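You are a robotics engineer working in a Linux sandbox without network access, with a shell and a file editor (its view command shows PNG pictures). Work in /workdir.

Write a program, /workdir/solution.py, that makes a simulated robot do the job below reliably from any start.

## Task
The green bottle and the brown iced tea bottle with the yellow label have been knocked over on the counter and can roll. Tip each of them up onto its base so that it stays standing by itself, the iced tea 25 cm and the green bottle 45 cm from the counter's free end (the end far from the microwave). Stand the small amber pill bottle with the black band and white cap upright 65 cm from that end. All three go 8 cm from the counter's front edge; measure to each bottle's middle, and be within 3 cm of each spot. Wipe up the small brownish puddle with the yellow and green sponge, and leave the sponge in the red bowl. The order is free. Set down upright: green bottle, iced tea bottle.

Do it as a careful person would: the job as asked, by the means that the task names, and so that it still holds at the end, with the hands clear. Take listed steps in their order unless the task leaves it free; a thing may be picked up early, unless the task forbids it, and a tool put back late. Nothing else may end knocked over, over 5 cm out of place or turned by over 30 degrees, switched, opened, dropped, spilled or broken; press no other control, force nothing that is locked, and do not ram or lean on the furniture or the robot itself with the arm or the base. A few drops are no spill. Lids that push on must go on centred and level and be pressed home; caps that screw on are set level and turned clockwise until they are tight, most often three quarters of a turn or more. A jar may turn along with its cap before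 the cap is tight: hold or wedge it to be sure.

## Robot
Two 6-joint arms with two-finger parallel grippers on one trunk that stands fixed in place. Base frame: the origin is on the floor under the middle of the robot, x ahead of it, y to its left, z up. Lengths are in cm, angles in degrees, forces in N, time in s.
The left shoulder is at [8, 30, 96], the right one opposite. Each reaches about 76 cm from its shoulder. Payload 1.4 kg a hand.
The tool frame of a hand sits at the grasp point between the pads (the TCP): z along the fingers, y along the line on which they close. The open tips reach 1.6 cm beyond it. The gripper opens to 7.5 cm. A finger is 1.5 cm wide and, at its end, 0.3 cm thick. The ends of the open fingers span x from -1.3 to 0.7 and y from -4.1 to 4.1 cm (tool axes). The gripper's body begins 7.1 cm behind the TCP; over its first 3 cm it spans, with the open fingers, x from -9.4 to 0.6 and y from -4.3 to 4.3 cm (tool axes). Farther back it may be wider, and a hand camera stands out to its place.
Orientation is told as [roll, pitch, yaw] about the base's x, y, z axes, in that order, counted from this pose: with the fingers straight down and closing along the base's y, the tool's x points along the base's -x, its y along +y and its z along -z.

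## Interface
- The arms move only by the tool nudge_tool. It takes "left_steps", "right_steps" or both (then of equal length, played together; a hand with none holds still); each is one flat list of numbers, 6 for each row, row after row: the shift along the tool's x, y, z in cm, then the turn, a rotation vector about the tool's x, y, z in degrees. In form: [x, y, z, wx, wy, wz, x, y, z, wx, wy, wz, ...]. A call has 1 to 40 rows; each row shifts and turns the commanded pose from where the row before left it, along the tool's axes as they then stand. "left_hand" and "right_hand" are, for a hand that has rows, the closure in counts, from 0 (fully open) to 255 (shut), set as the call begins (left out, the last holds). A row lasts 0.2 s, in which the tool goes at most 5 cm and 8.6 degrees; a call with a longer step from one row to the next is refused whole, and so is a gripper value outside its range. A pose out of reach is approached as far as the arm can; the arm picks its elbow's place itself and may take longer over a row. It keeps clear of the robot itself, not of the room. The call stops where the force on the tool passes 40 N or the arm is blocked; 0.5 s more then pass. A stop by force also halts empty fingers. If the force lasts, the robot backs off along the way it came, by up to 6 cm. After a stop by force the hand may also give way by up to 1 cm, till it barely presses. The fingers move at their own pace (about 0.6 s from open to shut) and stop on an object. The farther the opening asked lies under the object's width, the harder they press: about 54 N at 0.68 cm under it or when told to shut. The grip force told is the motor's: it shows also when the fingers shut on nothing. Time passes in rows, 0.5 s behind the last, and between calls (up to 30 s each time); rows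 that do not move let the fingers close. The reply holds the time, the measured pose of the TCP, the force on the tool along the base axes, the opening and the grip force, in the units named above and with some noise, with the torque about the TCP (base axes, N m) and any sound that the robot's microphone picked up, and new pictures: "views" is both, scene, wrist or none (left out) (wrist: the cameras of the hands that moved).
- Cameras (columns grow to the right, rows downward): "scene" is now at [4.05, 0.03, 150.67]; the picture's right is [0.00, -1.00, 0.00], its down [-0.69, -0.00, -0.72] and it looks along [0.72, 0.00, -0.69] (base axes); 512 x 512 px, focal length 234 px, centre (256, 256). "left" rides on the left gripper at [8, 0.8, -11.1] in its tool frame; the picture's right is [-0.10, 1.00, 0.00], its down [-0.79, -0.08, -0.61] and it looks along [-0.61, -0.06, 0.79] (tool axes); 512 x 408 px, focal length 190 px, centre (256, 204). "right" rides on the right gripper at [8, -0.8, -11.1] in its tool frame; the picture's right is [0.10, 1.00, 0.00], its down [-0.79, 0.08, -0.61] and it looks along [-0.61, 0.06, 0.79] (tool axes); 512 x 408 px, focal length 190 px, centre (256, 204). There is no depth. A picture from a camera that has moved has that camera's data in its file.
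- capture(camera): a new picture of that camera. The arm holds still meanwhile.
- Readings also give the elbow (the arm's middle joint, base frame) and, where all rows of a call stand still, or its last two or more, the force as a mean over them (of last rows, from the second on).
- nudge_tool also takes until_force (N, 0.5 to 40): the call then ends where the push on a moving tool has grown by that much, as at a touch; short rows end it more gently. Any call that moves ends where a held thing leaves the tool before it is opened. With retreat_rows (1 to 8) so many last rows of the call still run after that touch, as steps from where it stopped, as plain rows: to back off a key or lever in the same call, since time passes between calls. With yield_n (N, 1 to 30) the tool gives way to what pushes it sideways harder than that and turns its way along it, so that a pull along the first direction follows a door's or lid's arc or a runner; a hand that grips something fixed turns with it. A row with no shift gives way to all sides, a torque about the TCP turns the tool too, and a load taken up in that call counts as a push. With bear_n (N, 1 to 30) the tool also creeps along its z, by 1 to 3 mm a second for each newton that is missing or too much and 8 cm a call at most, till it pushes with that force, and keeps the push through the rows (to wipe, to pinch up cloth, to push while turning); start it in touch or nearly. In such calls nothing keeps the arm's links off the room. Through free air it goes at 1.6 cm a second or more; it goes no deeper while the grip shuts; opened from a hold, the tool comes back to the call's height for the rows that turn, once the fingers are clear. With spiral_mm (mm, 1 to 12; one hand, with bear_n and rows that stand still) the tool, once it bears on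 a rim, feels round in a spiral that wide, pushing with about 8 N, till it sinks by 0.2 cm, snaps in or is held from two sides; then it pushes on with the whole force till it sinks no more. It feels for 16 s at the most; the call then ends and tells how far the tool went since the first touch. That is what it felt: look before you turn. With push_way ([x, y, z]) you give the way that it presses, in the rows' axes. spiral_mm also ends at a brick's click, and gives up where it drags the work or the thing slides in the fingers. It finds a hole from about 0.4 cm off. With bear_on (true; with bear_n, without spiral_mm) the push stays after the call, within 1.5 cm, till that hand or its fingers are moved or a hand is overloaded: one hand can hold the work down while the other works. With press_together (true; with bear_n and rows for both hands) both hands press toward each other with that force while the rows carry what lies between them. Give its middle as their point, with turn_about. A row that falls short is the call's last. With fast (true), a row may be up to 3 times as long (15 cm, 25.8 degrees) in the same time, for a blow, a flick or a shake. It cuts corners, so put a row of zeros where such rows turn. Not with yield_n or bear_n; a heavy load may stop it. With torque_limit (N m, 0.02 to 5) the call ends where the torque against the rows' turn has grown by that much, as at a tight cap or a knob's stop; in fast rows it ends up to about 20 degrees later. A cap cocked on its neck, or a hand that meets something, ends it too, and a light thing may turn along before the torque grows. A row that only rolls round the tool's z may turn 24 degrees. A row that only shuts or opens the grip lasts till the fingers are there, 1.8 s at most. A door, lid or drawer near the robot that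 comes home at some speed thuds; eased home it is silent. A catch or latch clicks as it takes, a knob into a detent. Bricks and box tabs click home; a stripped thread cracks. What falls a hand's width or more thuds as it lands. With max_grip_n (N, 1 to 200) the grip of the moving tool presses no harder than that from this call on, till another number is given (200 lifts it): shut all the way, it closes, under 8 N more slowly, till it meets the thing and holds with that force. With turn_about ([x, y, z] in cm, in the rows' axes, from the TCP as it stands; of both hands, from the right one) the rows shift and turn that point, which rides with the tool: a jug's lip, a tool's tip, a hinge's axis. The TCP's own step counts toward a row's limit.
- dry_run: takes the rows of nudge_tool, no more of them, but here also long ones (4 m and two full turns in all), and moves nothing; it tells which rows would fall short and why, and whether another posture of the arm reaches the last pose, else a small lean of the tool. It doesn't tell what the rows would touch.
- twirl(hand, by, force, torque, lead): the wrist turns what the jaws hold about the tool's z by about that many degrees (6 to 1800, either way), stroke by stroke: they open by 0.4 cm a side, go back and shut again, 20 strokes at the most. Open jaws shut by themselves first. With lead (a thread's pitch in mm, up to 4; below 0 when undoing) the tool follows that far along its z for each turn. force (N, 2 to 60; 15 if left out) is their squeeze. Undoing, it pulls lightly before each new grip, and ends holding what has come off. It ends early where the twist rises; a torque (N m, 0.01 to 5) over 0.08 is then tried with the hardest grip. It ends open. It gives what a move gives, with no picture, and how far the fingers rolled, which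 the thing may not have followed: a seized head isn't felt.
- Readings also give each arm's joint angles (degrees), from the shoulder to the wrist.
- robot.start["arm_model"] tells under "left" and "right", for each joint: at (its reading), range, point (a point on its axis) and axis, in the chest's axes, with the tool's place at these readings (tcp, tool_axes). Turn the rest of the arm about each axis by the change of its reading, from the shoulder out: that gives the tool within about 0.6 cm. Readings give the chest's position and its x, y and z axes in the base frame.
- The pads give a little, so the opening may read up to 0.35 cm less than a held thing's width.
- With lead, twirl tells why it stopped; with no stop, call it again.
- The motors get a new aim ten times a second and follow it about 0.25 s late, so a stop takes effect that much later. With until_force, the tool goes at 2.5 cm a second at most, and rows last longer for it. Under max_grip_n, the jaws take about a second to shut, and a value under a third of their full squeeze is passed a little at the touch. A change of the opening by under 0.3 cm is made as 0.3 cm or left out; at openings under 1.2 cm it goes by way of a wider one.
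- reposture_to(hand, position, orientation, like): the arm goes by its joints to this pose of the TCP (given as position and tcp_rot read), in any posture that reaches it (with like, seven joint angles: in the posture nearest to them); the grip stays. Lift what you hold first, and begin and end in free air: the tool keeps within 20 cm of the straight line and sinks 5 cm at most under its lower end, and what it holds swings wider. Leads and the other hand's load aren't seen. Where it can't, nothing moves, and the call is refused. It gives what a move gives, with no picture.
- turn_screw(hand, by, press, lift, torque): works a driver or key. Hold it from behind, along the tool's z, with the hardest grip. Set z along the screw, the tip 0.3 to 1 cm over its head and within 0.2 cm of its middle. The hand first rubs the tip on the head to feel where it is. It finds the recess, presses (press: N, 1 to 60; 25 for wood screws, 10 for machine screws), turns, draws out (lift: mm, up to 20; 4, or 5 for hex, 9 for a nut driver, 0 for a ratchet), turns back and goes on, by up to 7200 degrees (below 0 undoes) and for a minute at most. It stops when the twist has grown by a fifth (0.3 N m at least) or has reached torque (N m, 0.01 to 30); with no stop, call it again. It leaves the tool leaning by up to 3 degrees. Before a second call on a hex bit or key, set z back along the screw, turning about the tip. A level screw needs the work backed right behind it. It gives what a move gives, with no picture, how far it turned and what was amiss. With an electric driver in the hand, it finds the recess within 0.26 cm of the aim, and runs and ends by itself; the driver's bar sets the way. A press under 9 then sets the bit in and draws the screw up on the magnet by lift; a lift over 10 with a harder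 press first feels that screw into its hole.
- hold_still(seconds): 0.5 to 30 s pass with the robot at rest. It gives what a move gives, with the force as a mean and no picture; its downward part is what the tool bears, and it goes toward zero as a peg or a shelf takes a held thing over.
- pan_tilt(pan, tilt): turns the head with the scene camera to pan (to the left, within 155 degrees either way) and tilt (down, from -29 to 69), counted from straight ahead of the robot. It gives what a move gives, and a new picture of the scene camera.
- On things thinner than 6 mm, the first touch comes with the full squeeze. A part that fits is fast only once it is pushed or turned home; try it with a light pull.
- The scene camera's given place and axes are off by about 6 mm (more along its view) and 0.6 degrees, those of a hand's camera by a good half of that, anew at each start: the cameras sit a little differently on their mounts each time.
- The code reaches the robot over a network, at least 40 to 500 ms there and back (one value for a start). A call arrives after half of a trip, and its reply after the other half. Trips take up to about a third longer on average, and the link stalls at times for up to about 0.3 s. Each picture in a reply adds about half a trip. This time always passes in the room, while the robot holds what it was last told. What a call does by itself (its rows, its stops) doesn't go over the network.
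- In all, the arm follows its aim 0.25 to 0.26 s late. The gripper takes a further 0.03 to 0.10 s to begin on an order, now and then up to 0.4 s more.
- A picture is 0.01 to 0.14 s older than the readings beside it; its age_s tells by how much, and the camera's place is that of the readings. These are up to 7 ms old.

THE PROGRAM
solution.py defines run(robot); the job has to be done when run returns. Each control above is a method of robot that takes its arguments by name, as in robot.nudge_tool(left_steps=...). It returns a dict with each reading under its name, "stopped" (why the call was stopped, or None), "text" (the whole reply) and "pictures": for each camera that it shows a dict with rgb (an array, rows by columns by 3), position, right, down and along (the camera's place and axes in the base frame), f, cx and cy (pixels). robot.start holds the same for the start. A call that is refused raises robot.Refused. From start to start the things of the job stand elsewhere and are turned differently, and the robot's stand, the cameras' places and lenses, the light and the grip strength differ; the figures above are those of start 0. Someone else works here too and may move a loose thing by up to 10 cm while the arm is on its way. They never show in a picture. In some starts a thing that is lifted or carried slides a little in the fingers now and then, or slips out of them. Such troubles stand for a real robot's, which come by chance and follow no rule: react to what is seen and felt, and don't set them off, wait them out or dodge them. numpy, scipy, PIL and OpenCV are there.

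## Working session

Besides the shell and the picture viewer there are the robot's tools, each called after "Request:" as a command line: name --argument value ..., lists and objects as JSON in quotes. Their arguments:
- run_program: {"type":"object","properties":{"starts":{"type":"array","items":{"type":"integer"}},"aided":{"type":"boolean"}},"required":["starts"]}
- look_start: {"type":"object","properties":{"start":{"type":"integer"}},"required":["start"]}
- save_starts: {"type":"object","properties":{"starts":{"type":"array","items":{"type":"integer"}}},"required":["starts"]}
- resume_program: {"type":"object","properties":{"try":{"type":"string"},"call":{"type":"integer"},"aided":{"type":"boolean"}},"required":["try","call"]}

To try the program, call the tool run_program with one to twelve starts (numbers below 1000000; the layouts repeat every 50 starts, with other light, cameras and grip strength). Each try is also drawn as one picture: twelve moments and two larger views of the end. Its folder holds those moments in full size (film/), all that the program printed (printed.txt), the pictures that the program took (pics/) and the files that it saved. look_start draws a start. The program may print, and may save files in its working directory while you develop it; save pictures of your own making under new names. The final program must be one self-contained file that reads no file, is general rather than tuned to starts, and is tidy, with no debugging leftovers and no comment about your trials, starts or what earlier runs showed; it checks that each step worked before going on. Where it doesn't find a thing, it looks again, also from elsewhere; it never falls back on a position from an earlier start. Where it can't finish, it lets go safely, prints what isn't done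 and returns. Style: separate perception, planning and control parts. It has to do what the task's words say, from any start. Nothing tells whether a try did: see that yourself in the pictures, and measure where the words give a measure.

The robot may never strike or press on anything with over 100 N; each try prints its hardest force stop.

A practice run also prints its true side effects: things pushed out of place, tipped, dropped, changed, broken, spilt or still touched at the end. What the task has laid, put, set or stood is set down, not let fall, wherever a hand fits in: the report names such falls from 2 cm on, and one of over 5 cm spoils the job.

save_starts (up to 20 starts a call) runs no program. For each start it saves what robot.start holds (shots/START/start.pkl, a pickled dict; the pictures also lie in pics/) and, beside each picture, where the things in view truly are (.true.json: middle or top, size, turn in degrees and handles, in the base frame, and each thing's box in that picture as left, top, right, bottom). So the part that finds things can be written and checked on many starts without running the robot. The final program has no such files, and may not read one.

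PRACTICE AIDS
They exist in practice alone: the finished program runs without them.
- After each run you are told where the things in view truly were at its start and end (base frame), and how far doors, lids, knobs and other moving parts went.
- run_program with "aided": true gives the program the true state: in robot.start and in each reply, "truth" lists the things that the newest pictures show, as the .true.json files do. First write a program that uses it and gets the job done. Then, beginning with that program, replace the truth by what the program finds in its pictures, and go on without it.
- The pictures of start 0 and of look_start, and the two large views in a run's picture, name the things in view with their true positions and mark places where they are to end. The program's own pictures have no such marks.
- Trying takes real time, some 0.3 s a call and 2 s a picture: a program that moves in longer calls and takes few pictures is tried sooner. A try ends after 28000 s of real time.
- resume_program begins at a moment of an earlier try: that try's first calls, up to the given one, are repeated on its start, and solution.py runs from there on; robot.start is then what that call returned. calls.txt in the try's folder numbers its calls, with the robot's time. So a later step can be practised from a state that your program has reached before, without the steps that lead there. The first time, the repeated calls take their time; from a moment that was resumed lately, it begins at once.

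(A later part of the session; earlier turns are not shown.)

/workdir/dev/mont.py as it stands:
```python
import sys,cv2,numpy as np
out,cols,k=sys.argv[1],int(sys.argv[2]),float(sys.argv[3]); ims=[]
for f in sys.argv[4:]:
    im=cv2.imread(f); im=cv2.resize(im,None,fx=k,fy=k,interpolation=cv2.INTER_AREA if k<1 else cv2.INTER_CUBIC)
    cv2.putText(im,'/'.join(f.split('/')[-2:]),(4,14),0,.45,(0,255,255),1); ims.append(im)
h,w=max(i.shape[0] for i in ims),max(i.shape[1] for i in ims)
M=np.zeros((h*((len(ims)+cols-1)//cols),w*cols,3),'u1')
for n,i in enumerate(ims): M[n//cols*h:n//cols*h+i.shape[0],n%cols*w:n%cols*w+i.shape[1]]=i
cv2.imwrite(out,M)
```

```bash
cd /workdir; cat parts/50_control.py parts/60_job.py; cat dev/spy.py
```

```text
# ======================================================================================
# Control
# ======================================================================================

STILL = np.zeros((1, 6))


class Hand:
    """One arm: follows tool paths and gives its newest readings."""

    def __init__(self, rig, side):
        self.rig, self.side, self.arm = rig, side, Arm(side)
        self.mount = np.linalg.inv(self.read_pose) @ camera_pose(rig.reply["pictures"][side])
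        self.grey = self.load = self.likeness = None

    def reading(self, name):
        return self.rig.reply[f"{self.side}_{name}"]

    @property
    def read_pose(self):
        return frame(turn("xyz", self.reading("tcp_rot")) @ FINGERS_DOWN, self.reading("position"))

    @property
    def pose(self):
        return self.arm.corrected(self.read_pose, self.read_pose, 1)

    @property
    def joints(self):
        return np.delete(self.reading("joint angles"), 2)

    @property
    def width(self):
        return self.reading("grip_width")

    @property
    def spheres(self):
        return [placed(self.pose, group) for group in self.arm.hand_spheres(self.width)]

    @property
    def held(self):
        return [self.load.moved(self.pose)] if self.load else []

    def holds(self, kind):
        least = 2.0 if kind is SPONGE else kind.width - 1.0
        return least < self.width < kind.width + 0.8

    def nudge(self, rows, **options):
        steps = [float(value) for value in np.ravel(rows)]
        self.rig.reply = self.rig.robot.nudge_tool(**{f"{self.side}_steps": steps}, **options)
        if self.load and not self.holds(self.load.kind):
            raise Trouble(f"the {self.load.kind.name} has slipped from the fingers")
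        if self.rig.reply["stopped"]:
            raise Trouble(f"the {self.side} arm was stopped: {self.rig.reply['stopped']}")
        return self.rig.reply

    def run(self, path, pace, **options):
        """Go along poses as the arm reads them, at about `pace` cm a row."""
        rows = paced_rows(path, pace)
        for first in range(0, len(rows), 40):
            if "out of reach" in self.nudge(rows[first:first + 40], **options)["text"]:
                return

    def follow(self, joints, pace=2.5):
        self.run(self.arm.forward(joints)[0], pace)
        if joint_distance(self.joints, joints[-1]) > 12:
            raise Trouble(f"the {self.side} arm did not arrive")

    def move(self, *targets, pace=1.2, **options):
        stops = [self.pose, *targets]
        path = np.vstack([line(a, b) for a, b in zip(stops, stops[1:])])
        self.run(self.arm.as_read(path), pace, **options)

    def settle(self, target, tolerance=0.25):
        """Go straight to a pose and take out what the soft joints leave over."""
        for _ in range(4):
            if close(self.pose, target, tolerance, 6 * tolerance):
                return
            self.move(target)
        if not close(self.pose, target, 1.5, 10):
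            raise Trouble(f"the {self.side} hand did not arrive")

    def rise(self, height):
        """Go straight up, however much the arm sags or was bearing down."""
        goal = self.pose[2, 3] + height
        for _ in range(8):
            if self.pose[2, 3] > goal - 0.7:
                return
            self.move(shifted(self.pose, (goal - self.pose[2, 3]) * UP))
        raise Trouble(f"the {self.side} hand does not come up")

    def bearing_down(self, force):
        return {"bear_n": force, "push_way": [float(v) for v in -self.pose[2, :3]]}

    def touch_down(self, force):
        """Lower the hand till what it holds rests on something."""
        for _ in range(4):
            height = self.pose[2, 3]
            self.nudge(STILL.repeat(6, 0), **self.bearing_down(force))
            if height - self.pose[2, 3] < 0.3:
                return

    def grip(self, opening, force=200, **options):
        closure = int(round(255 * (1 - min(opening / FULL_OPENING, 1))))
        self.nudge(STILL.repeat(5, 0), max_grip_n=force, **{f"{self.side}_hand": closure}, **options)


def paced_rows(path, pace):
    """Evenly paced steps along a dense path that start and end gently."""
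    def steps(poses):
        step = np.linalg.inv(poses[:-1]) @ poses[1:]
        return np.hstack([step[:, :3, 3], twist_of(step[:, :3, :3])])

    fine = steps(path)
    size = np.maximum(np.linalg.norm(fine[:, :3], axis=1), np.linalg.norm(fine[:, 3:], axis=1) / 2.4)
    along = np.concatenate([[0], np.cumsum(size + 1e-6)])
    count = int(along[-1] / pace) + (3 if along[-1] > pace else 1)
    speed = np.minimum(1, np.minimum(np.arange(count) + 1, count - np.arange(count)) / 3)
    marks = np.interp(np.concatenate([[0], np.cumsum(speed)]) / speed.sum() * along[-1],
                      along, np.arange(len(path)))
    index = np.minimum(marks.astype(int), len(fine) - 1)
    part = fine[index] * (marks - index)[:, None]
    return steps(path[index] @ frame(spin(part[:, 3:]), part[:, :3]))


class Rig:
    """The robot, with its two hands and three cameras."""

    def __init__(self, robot):
        self.robot, self.reply, self.pan = robot, robot.start, None
        self.hands = {side: Hand(self, side) for side in SIDES}

    def turn_head(self, pan, tilt):
        self.reply, self.pan = self.robot.pan_tilt(pan=float(pan), tilt=float(tilt)), pan

    def scene_view(self, counter=None):
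        picture = self.reply["pictures"]["scene"]
        parts = [group for hand in self.hands.values()
                 for group in hand.spheres + hand.arm.link_spheres(hand.joints)]
        return View(picture, camera_pose(picture), parts, counter)

    def wrist_view(self, hand, counter):
        view = View(self.reply["pictures"][hand.side], hand.pose @ hand.mount, hand.spheres[:-1],
                    counter, hand.grey)
        hand.grey = view.grey
        return view

# ======================================================================================
# The job
# ======================================================================================

GRIP_FORCE = {TEA: 45, GREEN: 40, PILLS: 30, SPONGE: 12}
HEAD_TILT = 45.0
LOOKOUT = np.array([0.0, -5.0, 55.0, 80.0, 90.0, -60.0])
FACING_WALL = np.array([-15.0, -25.0, 90.0, 50.0, 90.0, 0.0])
CLOSE_BY = 3.3      # over a grasp, where the fingertips are about to pass the thing
MOST_MOVES = 16


class Job:
    """Looks, handles one thing, takes the arms away and looks again, until nothing is left."""

    def __init__(self, robot):
        self.rig = Rig(robot)
        self.hands = self.rig.hands
        self.arms = [hand.arm for hand in self.hands.values()]
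        self.troubles = (Trouble, robot.Refused)
        self.world, self.pan, self.puddle_seen = None, None, False

    # ---- looking ---------------------------------------------------------------------------

    def face_counter(self):
        """Turn the head so that it sees the counter's corner and the stretch in use."""
        for _ in range(2):
            for turned in (0, -15, 15, -35, 35):
                self.rig.turn_head((self.pan or 0) + turned, HEAD_TILT)
                counter = find_counter(self.rig.scene_view())
                if counter:
                    break
            else:
                raise Trouble("the counter's edges are not in sight")
            if self.pan is not None:
                return counter
            self.pan = bearing(counter.point(40, 55))

    def survey(self):
        """Find everything anew; what is missing is sought from other points of view."""
        counter = self.face_counter()
        world = self.world = World(self.rig.scene_view(counter), counter, {}, [])
        note("counter", counter.pose[:3, 3], self.pan)
        for view in self.points_of_view():
            world.things = find_things(view, counter, world.things)
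            if view is world.view:
                world.clutter = find_clutter(view, counter, world.others())
            if world.puddle is None:
                world.puddle = find_puddle(view, counter, world.others())
            self.puddle_seen |= world.puddle is not None
            shot(view, world.others())
            note("puddle", None if world.puddle is None else (len(world.puddle) / 9, *counter.local(world.puddle.mean(0))))
            if len(world.things) == len(KINDS) and self.puddle_seen:
                return

    def points_of_view(self):
        """The scene view; then views with the head turned; then each hand's from above."""
        yield self.world.view
        pan = self.rig.pan
        for turned in (-30, 30):
            self.rig.turn_head(pan + turned, HEAD_TILT)
            view = self.rig.scene_view(self.world.counter)
            self.rig.turn_head(pan, HEAD_TILT)
            yield view
        for hand in self.hands.values():
            self.travel(hand, LOOKOUT)
            view, _ = self.look(hand)
            self.travel(hand, PARKED)
            yield view

    def look(self, hand):
        """A wrist view and a scene view; the first also tells where the hand really is."""
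        world = self.world
        hand.nudge(STILL, views="both")
        wrist = self.rig.wrist_view(hand, world.counter)
        tool = locate_hand(wrist, hand.pose, world.view, world.counter, world.others() + hand.held)
        note("look", hand.side, hand.joints, None if tool is None else pose_gap(tool, hand.pose))
        if tool is not None:
            hand.arm.learn(hand.joints, tool)
        wrist.pose = hand.pose @ hand.mount
        return wrist, self.rig.scene_view(world.counter)

    def update(self, hand, watched=None):
        """Place the load, a watched thing, and whatever else is seen to have been moved."""
        wrist, scene = self.look(hand)
        if hand.load:
            hand.load = hand.likeness.follow(wrist, hand.pose, hand.load)
        for kind, thing in self.world.things.items():
            others = self.world.others(kind) + hand.held
            if kind is watched:
                thing = find_again([wrist, scene], thing, others)
            elif not self.world.sponge_in_bowl and is_gone(scene, thing, others):
                thing = find_again([scene, wrist], thing, others)
            if thing is None:
                raise Trouble(f"the {kind.name} is no longer where it was")
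            if thing is not self.world.things[kind]: note("  moved", kind.name, thing.middle - self.world.things[kind].middle, angle_between(thing.axis, self.world.things[kind].axis))
            self.world.things[kind] = thing
        shot(wrist, self.world.others() + hand.held)
        shot(scene, self.world.others() + hand.held)

    # ---- handling --------------------------------------------------------------------------

    def travel(self, hand, joints):
        space = Space(hand.arm, self.world.counter, self.world.others(), (), hand.width, hand.load)
        hand.follow(space.route(hand.joints, joints), 1.5 if hand.load else 2.5)

    def park(self, hand):
        self.travel(hand, PARKED)
        if hand.width < FULL_OPENING - 0.3:
            hand.grip(FULL_OPENING)

    def aim(self, hand, kind, grasp, target):
        """Look at a thing from near by, and fit the grasp to what is seen."""
        self.update(hand, kind)
        grasp = best_grasp([hand.arm], self.world, self.world.things[kind], target, grasp.tool)
        if grasp is None:
            raise Trouble(f"the {hand.side} hand cannot take the {kind.name} where it is now")
        note("aim", grasp.score, grasp.tool[:3, 3], grasp.tool[:3, 2])
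        return grasp

    def reach(self, hand, kind, grasp, target):
        """Bring the open fingers round a thing; the grasp that they are then in."""
        for _ in range(5):
            tall = self.world.things[kind].tall
            self.travel(hand, hand.arm.joints(hover(grasp.tool, tall)))
            grasp = self.aim(hand, kind, grasp, target)
            if tall != self.world.things[kind].tall or not close(hand.pose, hover(grasp.tool, tall), 3, 8):
                continue
            hand.settle(hover(grasp.tool, tall), 0.3 if tall else 0.6)
            if not tall:
                hand.settle(shifted(grasp.tool, CLOSE_BY * UP), 0.4 if kind is SPONGE else 0.25)
            if kind is SPONGE:
                grasp = self.aim(hand, kind, grasp, target)
                if not close(hand.pose, shifted(grasp.tool, CLOSE_BY * UP), 2, 8):
                    continue
                hand.settle(shifted(grasp.tool, CLOSE_BY * UP), 0.2)
            hand.move(grasp.tool)
            hand.settle(grasp.tool, 0.3)
            return grasp
        raise Trouble(f"the {hand.side} hand does not come to rest over the {kind.name}")

    def take(self, hand, kind, grasp, target):
        """Grip a thing so that it can go to its target, and lift it."""
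        note("grasp", kind.name, hand.side, grasp.score, grasp.tool[:3, 3], grasp.tool[:3, 2])
        grasp = self.reach(hand, kind, grasp, target)
        hand.grip(0, GRIP_FORCE[kind], views="wrist")
        note("gripped", hand.width, hand.pose[:3, 3] - grasp.tool[:3, 3])
        if not hand.holds(kind) or hand.width < SPONGE.height - 0.15:
            raise Trouble(f"the fingers have missed the {kind.name}")
        del self.world.things[kind]
        miss = (np.linalg.inv(hand.pose) @ grasp.tool)[:3, 3]
        hand.load = gripped = Thing(kind, shifted(grasp.grip, miss * [1, 0, 1]))
        hand.likeness = Likeness(self.rig.wrist_view(hand, self.world.counter), *hand.held)
        hand.rise(LIFT)
        self.update(hand)
        if not close(hand.load.pose, gripped.pose, 1.5, 12):
            raise Trouble(f"the {kind.name} has slid in the fingers")

    def carry(self, hand, target):
        """Bring the load just over a target, given as a function; the tool's poses there."""
        like = None
        for _ in range(6):
            site = target()
            tools, score = site.best(hand.arm, self.world, hand.load.pose, like)
            if not np.isfinite(score):
                raise Trouble(f"the {hand.load.kind.name} cannot get to its place in this grip")
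            note("carry", score, tools[0][:3, 3], tools[0][:3, 2])
            if like is not None and close(hand.pose, site.above(tools[0]), 3, 10):
                hand.settle(site.above(tools[0]), 0.4)
                return site, tools
            like = tools[0]
            self.travel(hand, hand.arm.joints(site.above(like)))
            self.update(hand, site.bowl and BOWL)
        raise Trouble(f"the {hand.load.kind.name} does not come to rest over its place")

    def put(self, hand, target):
        """Set the load down, let go, and draw the hand back."""
        for _ in range(3):
            site, (tool,) = self.carry(hand, target)
            if site.bowl:
                hand.settle(tool, 0.4)
                break
            hand.settle(shifted(tool, UP), 0.4)
            hand.touch_down(4)
            note("down", hand.pose[:3, 3] - tool[:3, 3], hand.width)
            if site.tall:
                self.update(hand)
            if not site.tall or angle_between(hand.held[0].axis, UP) < 7:
                break
            hand.rise(LIFT)
        (thing,), hand.load = hand.held, None
        self.world.things[thing.kind] = thing
        hand.grip(site.opening)
        hand.settle(site.above(hand.pose) if site.bowl else hover(hand.pose, thing.tall), 1.0)

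    def wipe(self, hand):
        _, tools = self.carry(hand, lambda: across_puddle(self.world))
        hand.settle(shifted(tools[0], UP), 0.4)
        hand.touch_down(4)
        note("down", hand.pose[:3, 3] - tools[0][:3, 3], hand.width)
        tools[:, 2, 3] = hand.pose[2, 3]
        hand.move(*tools[1:], pace=1.5, **hand.bearing_down(4))
        note("wiped", hand.pose[:3, 3] - tools[-1][:3, 3], hand.width)
        hand.rise(LIFT + 1)

    def handle(self, kind, grasp, detour):
        """Bring a thing to its target or to a stopover. After wiping, the sponge is laid aside,
        so that the counter can be checked and the sponge be gripped anew for the bowl."""
        hand, world = self.hands[grasp.arm.side], self.world
        self.take(hand, kind, grasp, detour or target_of(self.arms, world, kind))
        if not detour and kind is SPONGE and world.puddle is not None:
            self.wipe(hand)
            detour = stopover(self.arms, world, hand.held[0], into_bowl(self.arms, world))
        self.put(hand, lambda: detour or target_of(self.arms, world, kind))
        self.park(hand)

    # ---- when something has gone wrong -------------------------------------------------------

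    def set_aside(self, hand):
        """Put the load on a free place, standing if that can be done."""
        thing = hand.held[0]
        for upright in (True, False) if thing.kind in BOTTLES else (True,):
            site, _ = free_places(self.world, thing, upright)
            if np.isfinite(site.best(hand.arm, self.world, hand.load.pose)[1]):
                return self.put(hand, lambda: site)
        raise Trouble(f"there is no free place for the {thing.kind.name}")

    def let_go(self, hand):
        """Open the hand where it is, with any load lowered first, and back off."""
        if hand.load and hand.holds(hand.load.kind):
            hand.touch_down(4)
        for thing in hand.held:
            self.world.clutter += [cylinder(thing.middle, 12, thing.kind.width),
                                   cylinder(thing.middle, 3, thing.kind.height * thing.tall + 1)]
        hand.load = None
        hand.grip(FULL_OPENING)
        hand.settle(way_out(hand.arm, self.world, hand.pose), 1.0)

    def clear_away(self, hand):
        """Get a hand empty and parked, by the gentlest way that works."""
        for attempt in range(4):
            try:
                if attempt == 0 and hand.load and hand.holds(hand.load.kind):
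                    self.set_aside(hand)
                elif joint_distance(hand.joints, PARKED) > 10:
                    self.let_go(hand)
                return self.park(hand)
            except self.troubles as trouble:
                print(f"While clearing away: {trouble}")

    # ---- the whole ---------------------------------------------------------------------------

    def work(self):
        for hand in self.hands.values():
            hand.follow(joint_line(hand.joints, FACING_WALL))
            hand.mount = find_mount(hand.nudge(STILL, views="wrist")["pictures"][hand.side], hand.mount)
            hand.follow(joint_line(hand.joints, PARKED))
        self.survey()
        failures = dict.fromkeys(KINDS, 0)
        for _ in range(MOST_MOVES):
            move = next_move(self.arms, self.world, sorted(open_tasks(self.world), key=failures.get))
            if move is None:
                return
            try:
                self.handle(*move)
            except self.troubles as trouble:
                print(f"Starting over with the {move[0].name}: {trouble}")
                failures[move[0]] += 1
                self.clear_away(self.hands[move[1].arm.side])
            self.survey()

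    def report(self):
        undone = list(open_tasks(self.world).values()) if self.world else ["the whole job"]
        if self.world and not self.puddle_seen:
            undone.append("no puddle was found, so none was wiped up")
        print("Not done: " + "; ".join(undone) if undone else "The job is done.")


def run(robot):
    job = Job(robot)
    try:
        job.work()
    except job.troubles as trouble:
        print(f"Stopping: {trouble}")
        for hand in job.hands.values() if job.world else ():
            job.clear_away(hand)
    job.report()


# ---- development only ----
import pickle, traceback, time as _time
np.set_printoptions(precision=2, suppress=True, linewidth=200)
_LOG, _N = [], [0]
_NOTES = None
def note(*a):
    print(f"[{len(_LOG)}]", *[("%.2f" % x if isinstance(x, (float, np.floating)) else np.round(x, 2) if isinstance(x, tuple) else x) for x in a], file=_NOTES, flush=True)
def shot(view, things):
    im = np.clip(view.rgb * 80, 0, 255); im[..., 2] += 50 * (1 - view.free); im = np.clip(im, 0, 255).astype('u1')
    for t in things:
        for c, p in t.kind.parts:
            o = view.outline(transform(t.pose, p))
            cv2.polylines(im, [(np.clip(o, -3000, 3000) * 16).astype('i4')], True, (255, 0, 255), 1, cv2.LINE_AA, 4)
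    cv2.imwrite('fit_%03d_%d.png' % (len(_LOG), _N[0]), im[..., ::-1]); _N[0] += 1
class _Spy:
    def __init__(self, robot):
        self._r, self.start, self.Refused = robot, robot.start, robot.Refused
        self._t = open('calls_full.txt', 'w')
    def __getattr__(self, name):
        def call(**k):
            r = getattr(self._r, name)(**k)
            _LOG.append((name, k, r))
            s = 'left' if 'left_steps' in k else 'right'
            self._t.write(f"[{len(_LOG)}] {name} {({a: (len(b) // 6 if 'steps' in a else b) for a, b in k.items()})} t={r.get('time')} p={r.get(s + '_position')} F={r.get(s + '_wrist_force')} w={r.get(s + '_grip_width')} g={r.get(s + '_grip_force')} stop={r.get('stopped')} | {r['text'][:r['text'].find('time')][:300]!r}\n"); self._t.flush()
            if r.get('stopped') or 'sound' in r: note('  reply:', r.get('stopped'), r.get('sound'))
            return r
        return call
_run = run
_print = print
def print(*a, **k):
    if 'file' not in k: _print(f'[{len(_LOG)}] ###', *a, file=_NOTES, flush=True)
    _print(*a, **k)
def run(robot):
    global _NOTES
    _NOTES = open('notes.txt', 'w')
    try:
        _run(_Spy(robot))
    except Exception:
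        traceback.print_exc(file=__import__('sys').stdout)
    finally:
        pickle.dump((robot.start, _LOG), open('log.pkl', 'wb'))
```

```bash
cd /workdir; cat dev/n.sh; dev/n.sh 012_start10 0 999 | cut -c1-200 | head -230; ls runs/012_start10 | head -100
```

```text
#!/bin/bash
# dev/n.sh run from to
f=/workdir/runs/$1/notes.txt; [ -f $f ] || f=/workdir/runs/$1/printed.txt
grep -v "sponge share\|found None\|\] counter\|puddle None" $f | awk -v a=${2:-0} -v b=${3:-9999} '{n=substr($1,2)+0; if($1!~/^\[/) n=l; l=n; if(n>=a&&n<=b) print}' | sed 's/  */ /g; s/\[ /[/g; s/ bottle//' | cut -c1-150
[2] mount [0.05 -0.08 -0.4 ]
[5] mount [-0.21 -0.16 -0. ]
[8] found green 0.84 [20.84 45.68 2.7 ] [-1. -0.03 0. ]
[8] found sponge 0.83 [9. 82.86 1.55] [0. 0. 1.]
[8] found iced tea 0.76 [10.6 27.28 3.3 ] [-1. -0.04 0. ]
[8] found pill 0.73 [24.12 73.32 6.2 ] [0. 0. 1.]
[8] found red bowl 0.69 [36.31 61.74 2.95] [0. 0. 1.]
[8] puddle [54.56 24.34 88.05 0. ]
[8] grasp green right 1.96 [54.51 -2.55 94.89] [0.64 0.02 -0.77]
[10] look right [34.3 43.8 38.5 62.2 109.9 26.6] [1.19 5.11]
[10] again green [0.94 0.85]
[10] moved green [0.42 0.05 -0.09] 0.46
[10] aim 1.96 [54.93 -2.5 94.8 ] [0.64 0.01 -0.77]
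[19] gripped 5.30 [0.04 -0.11 0.12]
[21] look right [32.4 41.6 52.1 49.6 109.4 28.8] [0.1 0.5]
[21] in hand 1193 [0. 0. 0. 0. 0.] 0.77 0.77
[21] carry 1.00 [40.75 -3.43 99. ] [0.73 -0.24 -0.64]
[24] look right [57.4 21.2 91.8 52. 134.4 -105.5] [1.27 2.86]
[24] in hand 1193 [-0.06 -0.12 0.3 -1.05 -0.3 ] 0.54 0.55
[24] carry 0.90 [40.74 -3.45 99. ] [0.7 -0.31 -0.64]
[29] down [0.43 0.33 -0.39] 5.30
[30] look right [57.7 24.7 92.8 50.6 140.7 -97.5] [0.21 0.22]
[30] in hand 1193 [-0.06 0. 0. -0.52 0. ] 0.52 0.53
[34] found green 0.93 [8.73 45.54 7.65] [0. 0. 1.]
[34] found sponge 0.82 [8.98 82.88 1.55] [0. 0. 1.]
[34] found iced tea 0.76 [10.56 27.26 3.3 ] [-1. -0.04 0. ]
[34] found pill 0.72 [24.11 73.32 6.2 ] [0. 0. 1.]
[34] found red bowl 0.69 [36.21 61.7 2.95] [0. 0. 1.]
[34] puddle [52.89 24.24 88. 0. ]
[34] grasp iced tea right 1.84 [44.77 -21.03 95.44] [0.42 0.02 -0.91]
[36] look right [13.2 10.9 78.2 63.3 94.5 13.6] [0.8 0.5]
[36] again iced tea [0.83 0.8 ]
[36] moved iced tea [0.32 0. -0.14] 0.70
[36] aim 1.86 [45.09 -21.01 95.3 ] [0.42 0.02 -0.91]
[44] gripped 6.35 [0.04 -0.04 -0.04]
[47] look right [12. 13.7 87.2 55.9 93.6 11.9] [0.21 0.12]
[47] in hand 1198 [0. 0. 0. 0. 0.] 0.80 0.80
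[47] carry 0.88 [40.92 -23.01 101.29] [0.37 0.83 -0.42]
[48] reply: stopped in row 22 (right hand): the held thing left the tool; the commanded pose is now the measured one None
[48] ### Starting over with the iced tea: the iced tea bottle has slipped from the fingers
[52] found green 0.93 [8.72 45.53 7.65] [0. 0. 1.]
[52] found sponge 0.83 [8.97 82.88 1.55] [0. 0. 1.]
[52] found iced tea 0.78 [8.79 34.63 3.3 ] [-0.69 0.73 0. ]
[52] found pill 0.73 [24.1 73.32 6.2 ] [0. 0. 1.]
[52] found red bowl 0.69 [36.32 61.74 2.95] [0. 0. 1.]
[52] puddle [54.89 24.2 88.04 0. ]
[52] grasp pill left 1.90 [56.77 25.06 101.3 ] [0.86 -0.07 -0.5 ]
[54] look left [6.1 -4.3 110.8 13.1 91.5 1. ] [0.83 2.61]
[54] again pill [0.67 0.35]
[54] moved pill [0.4 -0.08 -0.12] 0.00
[54] aim 1.90 [57.17 24.95 101.18] [0.86 -0.12 -0.5 ]
[60] gripped 5.10 [0.16 -0.01 0.04]
[63] look left [5. 14.9 91.3 15.2 87.4 -4.3] [0.31 0.14]
[63] in hand 1199 [0. 0. 0. 0. 0.] 0.83 0.83
[63] carry 1.00 [40.91 16.62 101.34] [0.87 0. -0.5 ]
[65] look left [29.8 -13.8 119.2 16.5 115.1 12.5] [0.46 0.57]
[65] in hand 1199 [0. 0. 0. 0. 0.] 0.80 0.80
[65] carry 1.00 [40.91 16.62 101.34] [0.87 0. -0.5 ]
[69] down [0.29 -0.03 -0.11] 5.10
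[70] look left [30.5 -14.1 128.7 6.5 116.6 13.7] None
[70] in hand 1199 [0. 0. 0. 0. 0.] 0.80 0.80
[75] found green 0.93 [8.73 45.55 7.65] [0. 0. 1.]
[75] found sponge 0.83 [8.98 82.88 1.55] [0. 0. 1.]
[75] found iced tea 0.77 [8.77 34.65 3.3 ] [-0.69 0.73 0. ]
[75] found red bowl 0.69 [36.33 61.72 2.95] [0. 0. 1.]
[75] found pill 0.67 [8.37 64.66 6.2 ] [0. 0. 1.]
[75] puddle [54.11 24.26 88. 0. ]
[75] grasp sponge left 1.65 [42.12 32.72 94.7 ] [0.32 -0.63 -0.71]
[77] look left [-19.3 14.3 82.1 76. 46.8 -81.6] [1.04 0.63]
[77] again sponge [0.94 0.8 ]
[77] moved sponge [-0.21 0.01 0.12] 0.00
[77] aim 1.61 [42.43 31.87 94.82] [0.34 -0.62 -0.71]
[79] look left [-16.4 14.4 91.7 63.8 46.2 -77.1] [0.17 1.06]
[79] again sponge [0.87 0.69]
[79] moved sponge [0.01 0.09 -0.08] 0.00
[79] aim 1.55 [42.38 31.94 94.74] [0.32 -0.63 -0.71]
[83] gripped 3.55 [0.17 -0.16 -0.01]
[86] look left [-16.3 15.1 91.7 64.6 46.1 -76.5] None
[86] in hand 1199 [0.18 0. -1.2 -2.62 1.5 ] -0.05 0.73
[86] carry 0.77 [56.36 37.02 94.81] [0.66 0.12 -0.74]
[88] look left [-7.9 24.4 79.9 32.5 91.9 2. ] [0.49 1.14]
[88] in hand 1199 [-0.06 0. 0. -0.52 -0.6 ] 0.65 0.67
[88] carry 0.77 [56.36 37.02 94.81] [0.66 0.12 -0.74]
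[94] down [0.79 0.17 -0.37] 3.29
[95] wiped [2.9 0.1 -0.39] 3.30
[98] carry 0.92 [43.02 41.61 94.81] [0.67 -0.02 -0.74]
[100] look left [-22. 2.8 108.4 30. 75. -17.9] [0.33 0.57]
[100] in hand 1199 [0.06 0.36 0. 0.52 -0.3 ] 0.42 0.70
[100] carry 0.92 [42.82 41.62 95.12] [0.68 -0.02 -0.73]
[106] down [0.65 0.2 -0.56] 3.29
[111] found green 0.93 [8.75 45.54 7.65] [0. 0. 1.]
[111] found sponge 0.84 [8.3 90.4 1.55] [0. 0. 1.]
[111] found iced tea 0.77 [8.8 34.64 3.3 ] [-0.69 0.73 0. ]
[111] found red bowl 0.69 [36.33 61.73 2.95] [0. 0. 1.]
[111] found pill 0.67 [8.36 64.63 6.2 ] [0. 0. 1.]
[111] grasp sponge left 1.70 [40.46 42.03 94.7 ] [0.76 -0.04 -0.64]
[113] look left [-29.7 -13.2 116. 31.5 66.3 -24.4] [0.16 0.5 ]
[113] again sponge [0.83 0.83]
[113] moved sponge [-0.17 -0.14 0.05] 0.00
[113] aim 1.70 [40.29 41.88 94.75] [0.77 -0.03 -0.64]
[116] look left [-26.3 -8.9 122.8 20.3 68.7 -22.5] [0.1 0.09]
[116] again sponge [0.63 0.7 ]
[116] moved sponge [0.24 0.1 -0.12] 0.00
[116] aim 1.70 [40.52 41.99 94.63] [0.77 -0.04 -0.64]
[119] gripped 4.22 [0.16 -0.04 -0.01]
[122] look left [-26.5 -7.7 122.6 20.8 67.6 -22.9] None
[122] in hand 1194 [0.12 0.18 0.6 -3.15 -0.3 ] 0.15 0.71
[122] carry 0.39 [68.64 13.67 98.25] [0.77 -0.44 -0.46]
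[124] look left [9.8 41.2 51.6 25.1 72.4 -13.5] [0.84 0.73]
[124] in hand 1194 [-0.06 0. 0. -0.52 0. ] 0.63 0.63
[124] again red bowl [0.92 0.72]
[124] moved red bowl [0.31 0.13 -0.18] 0.00
[124] carry 0.35 [68.95 13.8 98.67] [0.77 -0.44 -0.46]
[135] found green 0.94 [8.75 45.54 7.65] [0. 0. 1.]
[135] found iced tea 0.77 [8.8 34.64 3.3 ] [-0.69 0.73 0. ]
[135] found pill 0.67 [8.38 64.65 6.2 ] [0. 0. 1.]
[135] found sponge 0.54 [39.65 62.51 1.55] [0. 0. 1.]
[135] found red bowl 0.09 [40.49 63.92 2.95] [0. 0. 1.]
[135] found red bowl 0.08 [40.49 63.91 2.95] [0. 0. 1.]
[137] found red bowl 0.14 [40.72 64.67 2.95] [0. 0. 1.]
[137] found red bowl 0.14 [40.72 64.67 2.95] [0. 0. 1.]
[139] found red bowl 0.08 [40.3 64.36 2.95] [0. 0. 1.]
[139] found red bowl 0.08 [40.3 64.36 2.95] [0. 0. 1.]
[141] look left [-0.2 -5.2 55.6 79.6 89.8 -59.4] [1.14 1.58]
[142] found red bowl 0.61 [36.48 61.6 2.95] [0. 0. 1.]
[142] found red bowl 0.61 [36.48 61.6 2.95] [0. 0. 1.]
[144] look right [-0.3 -5.7 56.4 79.1 89.9 -59.7] [1.09 0.71]
[145] found red bowl 0.04 [43.7 48.85 2.95] [0. 0. 1.]
[145] found red bowl 0.04 [43.7 48.85 2.95] [0. 0. 1.]
[145] grasp iced tea right 1.60 [43.54 -15.83 95.45] [0.43 -0.18 -0.89]
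[147] look right [21.2 6.1 86.1 64.7 108.7 71.2] [0.87 0.3 ]
[147] again iced tea [0.86 0.69]
[147] moved iced tea [0.17 -0.1 -0.18] 0.61
[147] aim 1.32 [42.7 -14.83 95.26] [0.43 -0.17 -0.89]
[158] gripped 6.56 [0.03 0.09 -0.05]
[160] look right [23.8 10.8 92.6 56.1 109.3 72.6] [0.22 0.38]
[160] in hand 1197 [0.36 0.3 -0.6 -6.3 0.6 ] 0.01 0.15
[160] carry 0.43 [40.76 -23.35 101.12] [0.38 0.87 -0.32]
[162] look right [-19.6 2.8 122.1 38.2 23.7 110. ] [0.64 0.89]
[162] in hand 1197 [-0.66 0.9 0.9 -1.57 -0.6 ] 0.05 0.10
[162] carry -3.74 [40.27 -22.95 102.02] [0.71 -0.64 -0.29]
[166] look right [40. -2.5 125.2 28.1 155.7 -112.8] [1.54 0.57]
[166] in hand 1197 [-0.12 0.18 0.3 0. -0.3 ] 0.04 0.07
[166] carry 0.44 [40.27 -22.95 102.02] [0.71 -0.64 -0.29]
[172] down [0.68 0.05 -1.47] 6.02
[173] look right [39.4 5.4 133.5 12.4 164.3 -113.4] [0.35 0.55]
[173] in hand 1197 [0.12 0.06 0. 0.52 -0.6 ] 0.01 0.04
[177] found green 0.94 [8.73 45.55 7.65] [0. 0. 1.]
[177] found iced tea 0.76 [10.67 24.1 10.3 ] [0. 0. 1.]
[177] found pill 0.67 [8.35 64.64 6.2 ] [0. 0. 1.]
[177] found sponge 0.54 [39.56 62.48 1.55] [0. 0. 1.]
[177] found red bowl 0.09 [40.38 64.04 2.95] [0. 0. 1.]
[177] found red bowl 0.07 [40.17 63.94 2.95] [0. 0. 1.]
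[179] found red bowl 0.13 [40.63 64.48 2.95] [0. 0. 1.]
[179] found red bowl 0.13 [40.63 64.48 2.95] [0. 0. 1.]
[181] found red bowl 0.07 [40.28 64.4 2.95] [0. 0. 1.]
[181] found red bowl 0.07 [40.28 64.4 2.95] [0. 0. 1.]
[183] look left [0. -5.6 56.3 78.8 90.2 -59.8] [0.13 0.12]
[184] found red bowl 0.60 [36.49 61.61 2.95] [0. 0. 1.]
[184] found red bowl 0.60 [36.49 61.61 2.95] [0. 0. 1.]
[186] look right [0.1 -5.6 56.1 78.9 90.3 -59.7] [1.73 0.73]
[187] found red bowl 0.13 [42.11 47.48 2.95] [0. 0. 1.]
[187] found red bowl 0.13 [42.11 47.48 2.95] [0. 0. 1.]
[187] grasp iced tea left 1.64 [43.6 -24.6 102.9] [0.46 -0.85 -0.26]
[190] look left [52. 24. 83.8 -3.1 80.5 -5.8] None
[190] again iced tea [0.51 0.67]
[190] moved iced tea [0.11 -0.22 0.18] 0.00
[190] aim 1.64 [43.7 -24.83 103.08] [0.43 -0.87 -0.26]
[196] gripped 6.44 [-0. -0.02 -0.05]
[201] look left [53.5 49.5 37.1 28.7 80.3 -6. ] [0.58 1.44]
[201] in hand 1201 [-0.06 0. 1.2 -3.67 0. ] 0.47 0.72
[201] carry 0.99 [41. -23.67 102.79] [0.65 -0.69 -0.32]
[203] look left [59.7 40.7 60.8 8.6 101.3 0.4] None
[203] in hand 1201 [0. 0. 0. 0. 0.3] 0.67 0.67
[203] carry 0.99 [41. -23.67 102.79] [0.65 -0.69 -0.32]
[210] down [0.33 -0.44 0.11] 6.41
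[211] look left [59.8 39.3 68.8 -2.6 101.9 1.4] None
[211] in hand 1201 [0. 0. 0. 1.57 0.6 ] 0.60 0.71
[217] found green 0.94 [8.74 45.55 7.65] [0. 0. 1.]
[217] found iced tea 0.79 [8.52 24.23 10.3 ] [0. 0. 1.]
[217] found pill 0.66 [8.39 64.66 6.2 ] [0. 0. 1.]
[217] found sponge 0.55 [39.66 62.56 1.55] [0. 0. 1.]
[217] found red bowl 0.09 [40.5 63.97 2.95] [0. 0. 1.]
[217] found red bowl 0.09 [40.49 63.94 2.95] [0. 0. 1.]
[219] found red bowl 0.14 [40.86 64.77 2.95] [0. 0. 1.]
[219] found red bowl 0.14 [40.86 64.77 2.95] [0. 0. 1.]
[221] found red bowl 0.08 [40.31 64.4 2.95] [0. 0. 1.]
[221] found red bowl 0.08 [40.31 64.4 2.95] [0. 0. 1.]
[223] look left [0.4 -5.1 54.9 80.1 90.1 -59.3] [0.34 1.15]
[224] found red bowl 0.59 [36.55 61.59 2.95] [0. 0. 1.]
[224] found red bowl 0.59 [36.55 61.59 2.95] [0. 0. 1.]
[226] look right [-0.8 -5.9 56.5 78.8 89.7 -59.9] [0.3 0.23]
[227] found red bowl 0.12 [42.26 48.1 2.95] [0. 0. 1.]
[227] found red bowl 0.12 [42.26 48.1 2.95] [0. 0. 1.]
[227] ### Not done: the sponge is not in the bowl
calls.txt
calls_full.txt
film
film.png
fit_008_0.png
fit_010_1.png
fit_010_2.png
fit_021_3.png
fit_021_4.png
fit_024_5.png
fit_024_6.png
fit_030_7.png
fit_030_8.png
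fit_034_9.png
fit_036_10.png
fit_036_11.png
fit_047_12.png
fit_047_13.png
fit_052_14.png
fit_054_15.png
fit_054_16.png
fit_063_17.png
fit_063_18.png
fit_065_19.png
fit_065_20.png
fit_070_21.png
fit_070_22.png
fit_075_23.png
fit_077_24.png
fit_077_25.png
fit_079_26.png
fit_079_27.png
fit_086_28.png
fit_086_29.png
fit_088_30.png
fit_088_31.png
fit_100_32.png
fit_100_33.png
fit_111_34.png
fit_113_35.png
fit_113_36.png
fit_116_37.png
fit_116_38.png
fit_122_39.png
fit_122_40.png
fit_124_41.png
fit_124_42.png
fit_135_43.png
fit_137_44.png
fit_139_45.png
fit_142_46.png
fit_145_47.png
fit_147_48.png
fit_147_49.png
fit_160_50.png
fit_160_51.png
fit_162_52.png
fit_162_53.png
fit_166_54.png
fit_166_55.png
fit_173_56.png
fit_173_57.png
fit_177_58.png
fit_179_59.png
fit_181_60.png
fit_184_61.png
fit_187_62.png
fit_190_63.png
fit_190_64.png
fit_201_65.png
fit_201_66.png
fit_203_67.png
fit_203_68.png
fit_211_69.png
fit_211_70.png
fit_217_71.png
fit_219_72.png
fit_221_73.png
fit_224_74.png
fit_227_75.png
log.pkl
notes.txt
pics
printed.txt
solution.py
```

```bash
cd /workdir; cat dev/slip.py; cat dev/rep.py; python3 dev/mont.py view/a.png 3 0.9 runs/012_start10/fit_135_43.png runs/012_start10/fit_147_48.png runs/012_start10/fit_160_50.png runs/012_start10/fit_162_52.png runs/012_start10/fit_166_54.png runs/012_start10/fit_173_56.png
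```

```text
import sys; sys.path.insert(0,'/workdir/dev')
from rep import *
for name in sys.argv[1:]:
    rig,R,K=open_run(name)
    for i,k in enumerate(K):
        if not k or not any(k.get(s+'_hand')==255 for s in SIDES): continue
        s='left' if 'left_hand' in k else 'right'
        kind={45:TEA,40:GREEN,30:PILLS,12:SPONGE}.get(k['max_grip_n'])
        out=[];n=i
        while n==i or (n<len(K) and s+'_hand' not in K[n]):
            rig.reply=R[n]; P=rig.hands[s].read_pose; t=true_thing(R[n],kind)
            if t:
                t=t.moved(np.linalg.inv(P)); cur=np.array([t.middle[0],t.middle[2],np.degrees(np.arctan2(t.axis[0],-t.axis[2])) if kind is not SPONGE else 0])
                if not out or np.any(np.abs(cur-last)>[.5,.5,4]): out.append('[%d] %.1f %.1f %.0f° w%.2f'%(n,*cur,R[n][s+'_grip_width'])); last=cur
            n+=1
        print(name[4:],kind.name[:5],s[0],'g%.0f'%R[i][s+'_grip_force'],' '.join(out))
from common import *
def note(*a): print(*a)
def shot(*a): pass
class Fake:
    def __init__(s,start): s.start=start
def open_run(name):
    start,LOG=pickle.load(open(f'/workdir/runs/{name}/log.pkl','rb'))
    return Rig(Fake(start)),[None]+[r for _,_,r in LOG],[None]+[k for _,k,_ in LOG]
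def truth(r):
    t=r.get('truth') or []
    if isinstance(t,dict): t=t['things']
    return {x['name']:x for x in t}
NAME={TEA:'iced tea bottle',GREEN:'green bottle',PILLS:'pill bottle',SPONGE:'sponge',BOWL:'red bowl'}
CAP={TEA:'lid',GREEN:'green bottle cap',PILLS:'pill bottle cap'}
def true_thing(r,kind):
    t=r.get('truth') or []; t=t['things'] if isinstance(t,dict) else t
    b=[x for x in t if x['name']==NAME[kind]]
    if not b: return None
    c=np.array(b[0]['centre'])
    if kind not in CAP: return Thing(kind,frame(position=c-UP*kind.height/2))
    caps=[np.array(x['centre']) for x in t if x['name']==CAP[kind] and np.linalg.norm(np.array(x['centre'])-c)<12]
    if not caps: return None
    ax=unit(caps[0]-c); return Thing(kind,axis_frame(ax,c-ax*(kind.height/2-0.15)))
```

View /workdir/view/a.png

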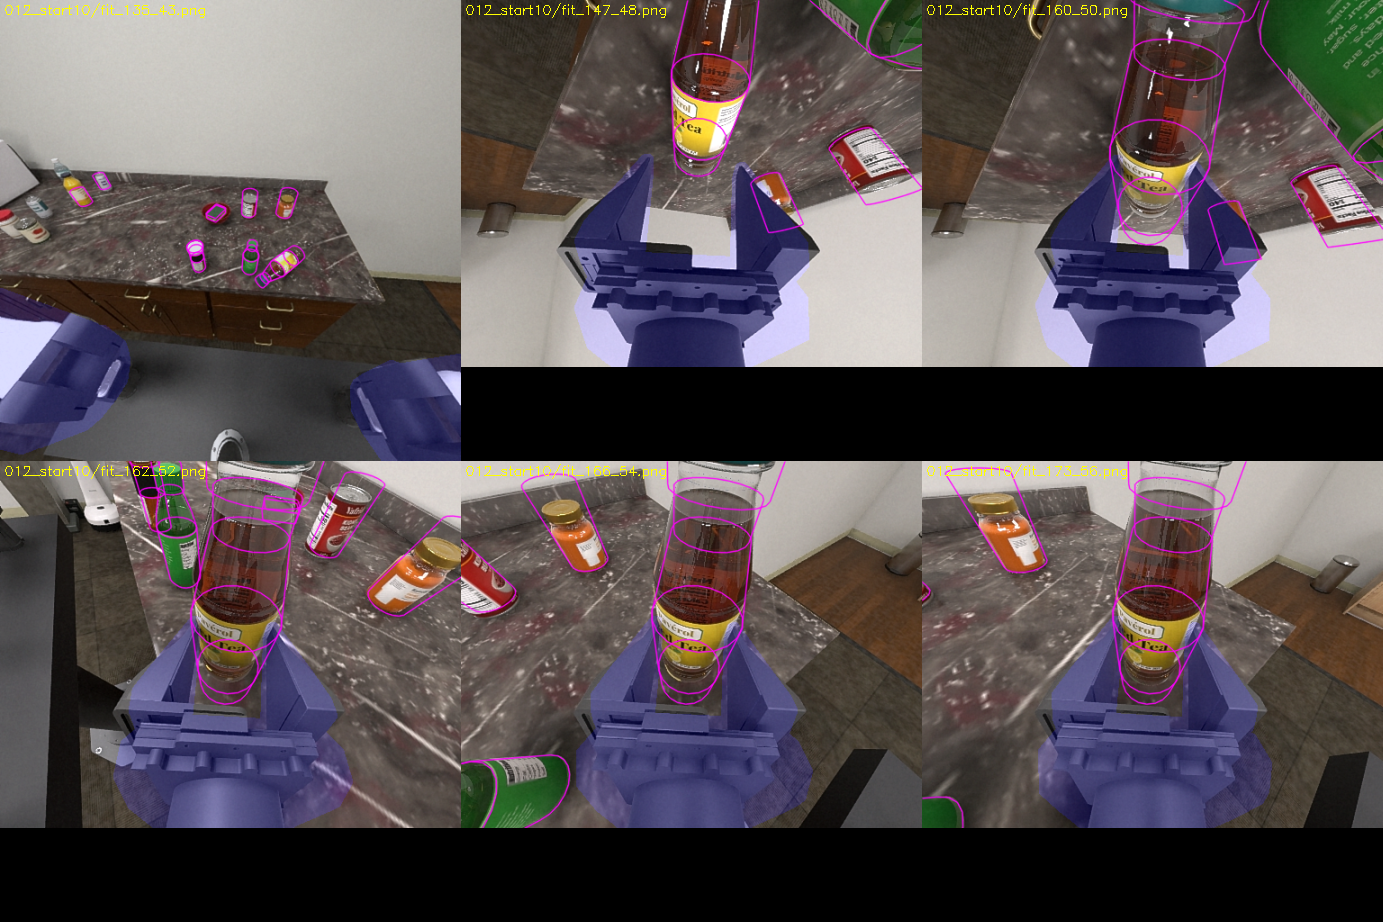

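```bash
cd /workdir; export OMP_NUM_THREADS=1; python3 dev/slip.py $(ls runs | grep ^012_) 2>&1 | cut -c1-220; for r in $(ls runs | grep ^012_); do echo $r $(grep "in hand" runs/$r/notes.txt | awk '{printf "%s ", $NF}'); done
```

```text
start10 green r g35 [19] 1.1 -0.0 48° w5.30 [22] 0.6 0.2 49° w5.30
start10 iced  r g42 [44] 1.4 -0.1 63° w6.35 [48] 1.8 9.5 98° w4.61
start10 pill  l g26 [60] 2.6 0.7 -60° w5.10
start10 spong l g8 [83] 2.6 -1.6 0° w3.55 [89] 2.9 -1.0 0° w3.28 [93] 2.5 -1.6 0° w3.28 [95] 1.8 -1.8 0° w3.30 [96] 2.6 -1.3 0° w3.28
start10 spong l g7 [119] 0.3 0.4 0° w4.22
start10 iced  r g42 [158] 1.0 0.0 65° w6.56 [159] 2.4 2.1 65° w6.05 [161] 2.1 2.2 70° w6.04 [163] 2.8 2.2 68° w6.04 [164] 1.8 2.4 70° w6.04
start10 iced  l g41 [196] 0.9 0.0 -75° w6.44
start13 green l g36 [15] 0.6 -0.7 54° w5.20 [19] 0.4 -1.5 52° w5.20
start13 iced  r g42 [42] 1.0 0.2 63° w6.54 [46] 2.1 5.5 71° w0.00
start13 pill  l g30 [59] 2.4 1.0 -60° w5.03
start13 spong l g8 [82] -1.2 3.0 0° w3.80 [92] -1.6 2.5 0° w3.64 [95] -1.1 3.0 0° w3.63 [104] -1.6 2.6 0° w3.65
start13 spong l g7 [117] 0.2 1.2 0° w4.16
start13 iced  r g42 [138] 1.1 0.2 63° w6.34 [142] -0.2 0.2 68° w6.34
start21 green l g35 [16] 1.2 0.3 51° w5.23 [19] -0.1 -0.4 56° w5.23
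start21 iced  r g41 [41] 2.3 -1.7 70° w6.36
start21 pill  l g25 [63] -1.4 1.1 56° w4.52
start21 spong l g8 [92] -0.1 1.2 0° w4.06 [96] 1.6 1.4 0° w3.78 [103] 1.0 0.7 0° w3.78 [104] 1.4 1.2 0° w3.78
start21 spong l g8 [125] 1.6 1.1 0° w4.02 [129] 1.9 1.7 0° w3.59
start32 green r g32 [15] 0.5 -0.8 56° w5.29
start32 iced  r g45 [39] 0.9 -0.6 66° w6.35 [44] 0.3 -0.5 66° w6.35
start32 pill  l g26 [64] 2.6 0.4 -60° w5.02
start32 spong l g7 [90] 3.1 -1.1 0° w3.38 [100] 2.4 -2.0 0° w3.08 [101] 3.2 -1.0 0° w3.05 [108] 3.0 -1.7 0° w3.05
start32 spong l g7 [124] -1.3 2.8 0° w3.89
start34 green r g38 [16] 1.1 0.0 50° w5.24 [20] 0.7 0.7 55° w5.24
start34 iced  r g50 [39] 2.9 -0.6 59° w6.36 [43] 2.2 0.8 67° w6.36
start34 pill  l g29 [62] 3.0 0.6 -61° w4.98
start34 spong l g7 [91] -0.5 1.3 0° w4.60
start34 spong l g7 [112] 0.4 0.8 0° w4.24
start34 spong l g7 [148] -0.7 3.3 0° w3.78 [154] -0.1 3.7 0° w3.62
start37 green r g37 [14] 0.8 -0.5 53° w5.28 [18] 0.3 0.1 57° w5.28
start37 iced  r g43 [37] 2.6 -0.9 65° w6.35
start37 pill  l g30 [61] 2.6 -0.3 -59° w5.02
start37 spong l g7 [81] 0.3 -0.3 0° w4.18 [92] -0.4 -0.5 0° w3.88 [94] 0.5 0.1 0° w3.88 [103] 0.4 -0.5 0° w3.88
start37 spong r g7 [121] 0.3 4.1 0° w3.46
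start39 green r g34 [15] 0.6 -1.3 46° w5.29 [19] 4.0 3.0 50° w0.00
start39 iced  r g41 [30] 1.0 -0.9 66° w6.34
start39 pill  l g28 [53] 4.6 1.7 -67° w4.97
start39 spong l g8 [77] 1.4 1.9 0° w3.93
start39 spong l g8 [117] 0.4 5.1 0° w3.50 [121] 4.0 5.0 0° w3.23 [122] 2.8 4.7 0° w3.23
start39 green r g35 [143] 0.7 -1.2 50° w5.15 [150] 0.2 -1.2 50° w5.15
start4 green r g41 [17] 0.9 -0.5 53° w5.25 [25] 0.5 -0.1 57° w5.25
start4 iced  r g46 [40] 1.4 -0.6 63° w6.36 [44] 1.1 0.0 66° w6.33
start4 pill  l g30 [63] 2.3 -0.6 -58° w5.00
start4 spong l g8 [93] 0.1 0.5 0° w3.74 [103] 0.4 -0.0 0° w3.44 [105] -0.5 -0.3 0° w3.44 [106] 0.2 0.0 0° w3.44 [109] 0.9 0.1 0° w3.40
start4 spong r g7 [133] -0.2 3.6 0° w4.00 [137] 0.4 3.6 0° w3.85
start41 green r g34 [15] 0.5 -1.1 55° w5.26
start41 iced  r g43 [41] 2.4 -1.6 66° w6.34
start41 pill  l g28 [64] 2.8 0.3 -59° w5.04
start41 spong r g7 [97] -1.1 3.6 0° w3.74 [106] -1.4 3.0 0° w3.49
start41 spong l g7 [121] 0.7 0.3 0° w4.25 [131] 0.1 0.0 0° w3.56 [136] 0.7 0.6 0° w3.53 [142] 0.5 0.1 0° w3.56
start41 spong r g7 [165] -0.7 3.4 0° w3.49
start42 green r g33 [19] 1.0 -0.1 51° w5.30 [22] 0.3 0.8 57° w5.27
start42 iced  r g45 [41] 1.4 -0.3 62° w6.35 [45] 1.6 -0.9 61° w6.35
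start42 pill  l g26 [65] 3.3 1.1 -62° w5.12
start42 spong l g8 [88] 0.6 0.8 0° w4.12
start42 spong l g8 [123] -0.5 3.6 0° w3.60 [127] 0.3 3.6 0° w3.32
start49 green r g34 [20] 0.7 -0.8 54° w5.21 [23] 0.7 -1.7 53° w5.21
start49 iced  r g46 [46] 2.6 -1.4 64° w6.34 [50] 2.0 -0.2 69° w6.34 [54] 1.5 -0.2 69° w6.34
start49 pill  l g26 [70] 4.1 1.6 -62° w5.05
start49 spong l g8 [96] 0.0 1.9 0° w3.71 [99] 1.3 2.1 0° w3.43 [105] 0.6 1.8 0° w3.46 [108] 1.2 2.0 0° w3.43
start49 spong r g7 [134] -1.7 3.1 0° w3.79 [138] -0.7 3.7 0° w3.79
start5 green r g36 [17] 0.2 -1.4 46° w5.28
start5 iced  r g43 [40] 0.9 -0.9 66° w6.34 [48] 1.0 -1.4 64° w6.34
start5 pill  l g28 [63] 2.2 -0.2 -58° w5.04
start5 spong l g7 [84] 0.7 -0.3 0° w4.03 [88] 1.3 -0.2 0° w3.48 [94] 0.4 -0.4 0° w3.50 [95] 1.0 -0.1 0° w3.48 [98] 1.5 -0.0 0° w3.48
start5 spong l g7 [118] -0.9 2.6 0° w3.74
012_start10 0.77 0.55 0.53 0.80 0.83 0.80 0.80 0.73 0.67 0.70 0.71 0.63 0.15 0.10 0.07 0.04 0.72 0.67 0.71
012_start13 0.80 0.55 0.48 0.75 0.82 0.84 0.74 0.60 0.59 0.61 0.77 0.52 0.79 0.36 0.36 0.36
012_start21 0.79 0.39 0.34 0.67 0.19 0.22 0.92 0.92 0.93 0.61 0.59 0.59 0.67 0.57
012_start32 0.78 0.48 0.49 0.80 0.44 0.43 0.82 0.85 0.75 0.66 0.63 0.72 0.69 0.61
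012_start34 0.71 0.46 0.48 0.66 0.27 0.26 0.78 0.77 0.75 0.74 0.65 0.70 0.72 0.73 0.51 0.53
012_start37 0.78 0.54 0.51 0.67 0.21 0.21 0.85 0.77 0.74 0.66 0.67 0.64 0.41 0.46
012_start39 0.72 0.82 0.51 0.47 0.89 0.84 0.83 0.75 0.78 0.77 0.49 0.52 0.78 0.54 0.52
012_start4 0.79 0.53 0.40 0.71 0.42 0.33 0.80 0.81 0.74 0.65 0.51 0.50 0.60 0.64
012_start41 0.77 0.49 0.44 0.71 0.30 0.33 0.85 0.84 0.72 0.52 0.48 0.67 0.65 0.68 0.39 0.41
012_start42 0.80 0.49 0.49 0.79 0.43 0.40 0.84 0.83 0.77 0.68 0.72 0.70 0.50 0.48
012_start49 0.80 0.53 0.52 0.64 0.20 0.22 0.84 0.81 0.75 0.68 0.68 0.69 0.67 0.59
012_start5 0.75 0.62 0.61 0.78 0.46 0.45 0.83 0.84 0.79 0.72 0.68 0.69 0.39 0.35
```

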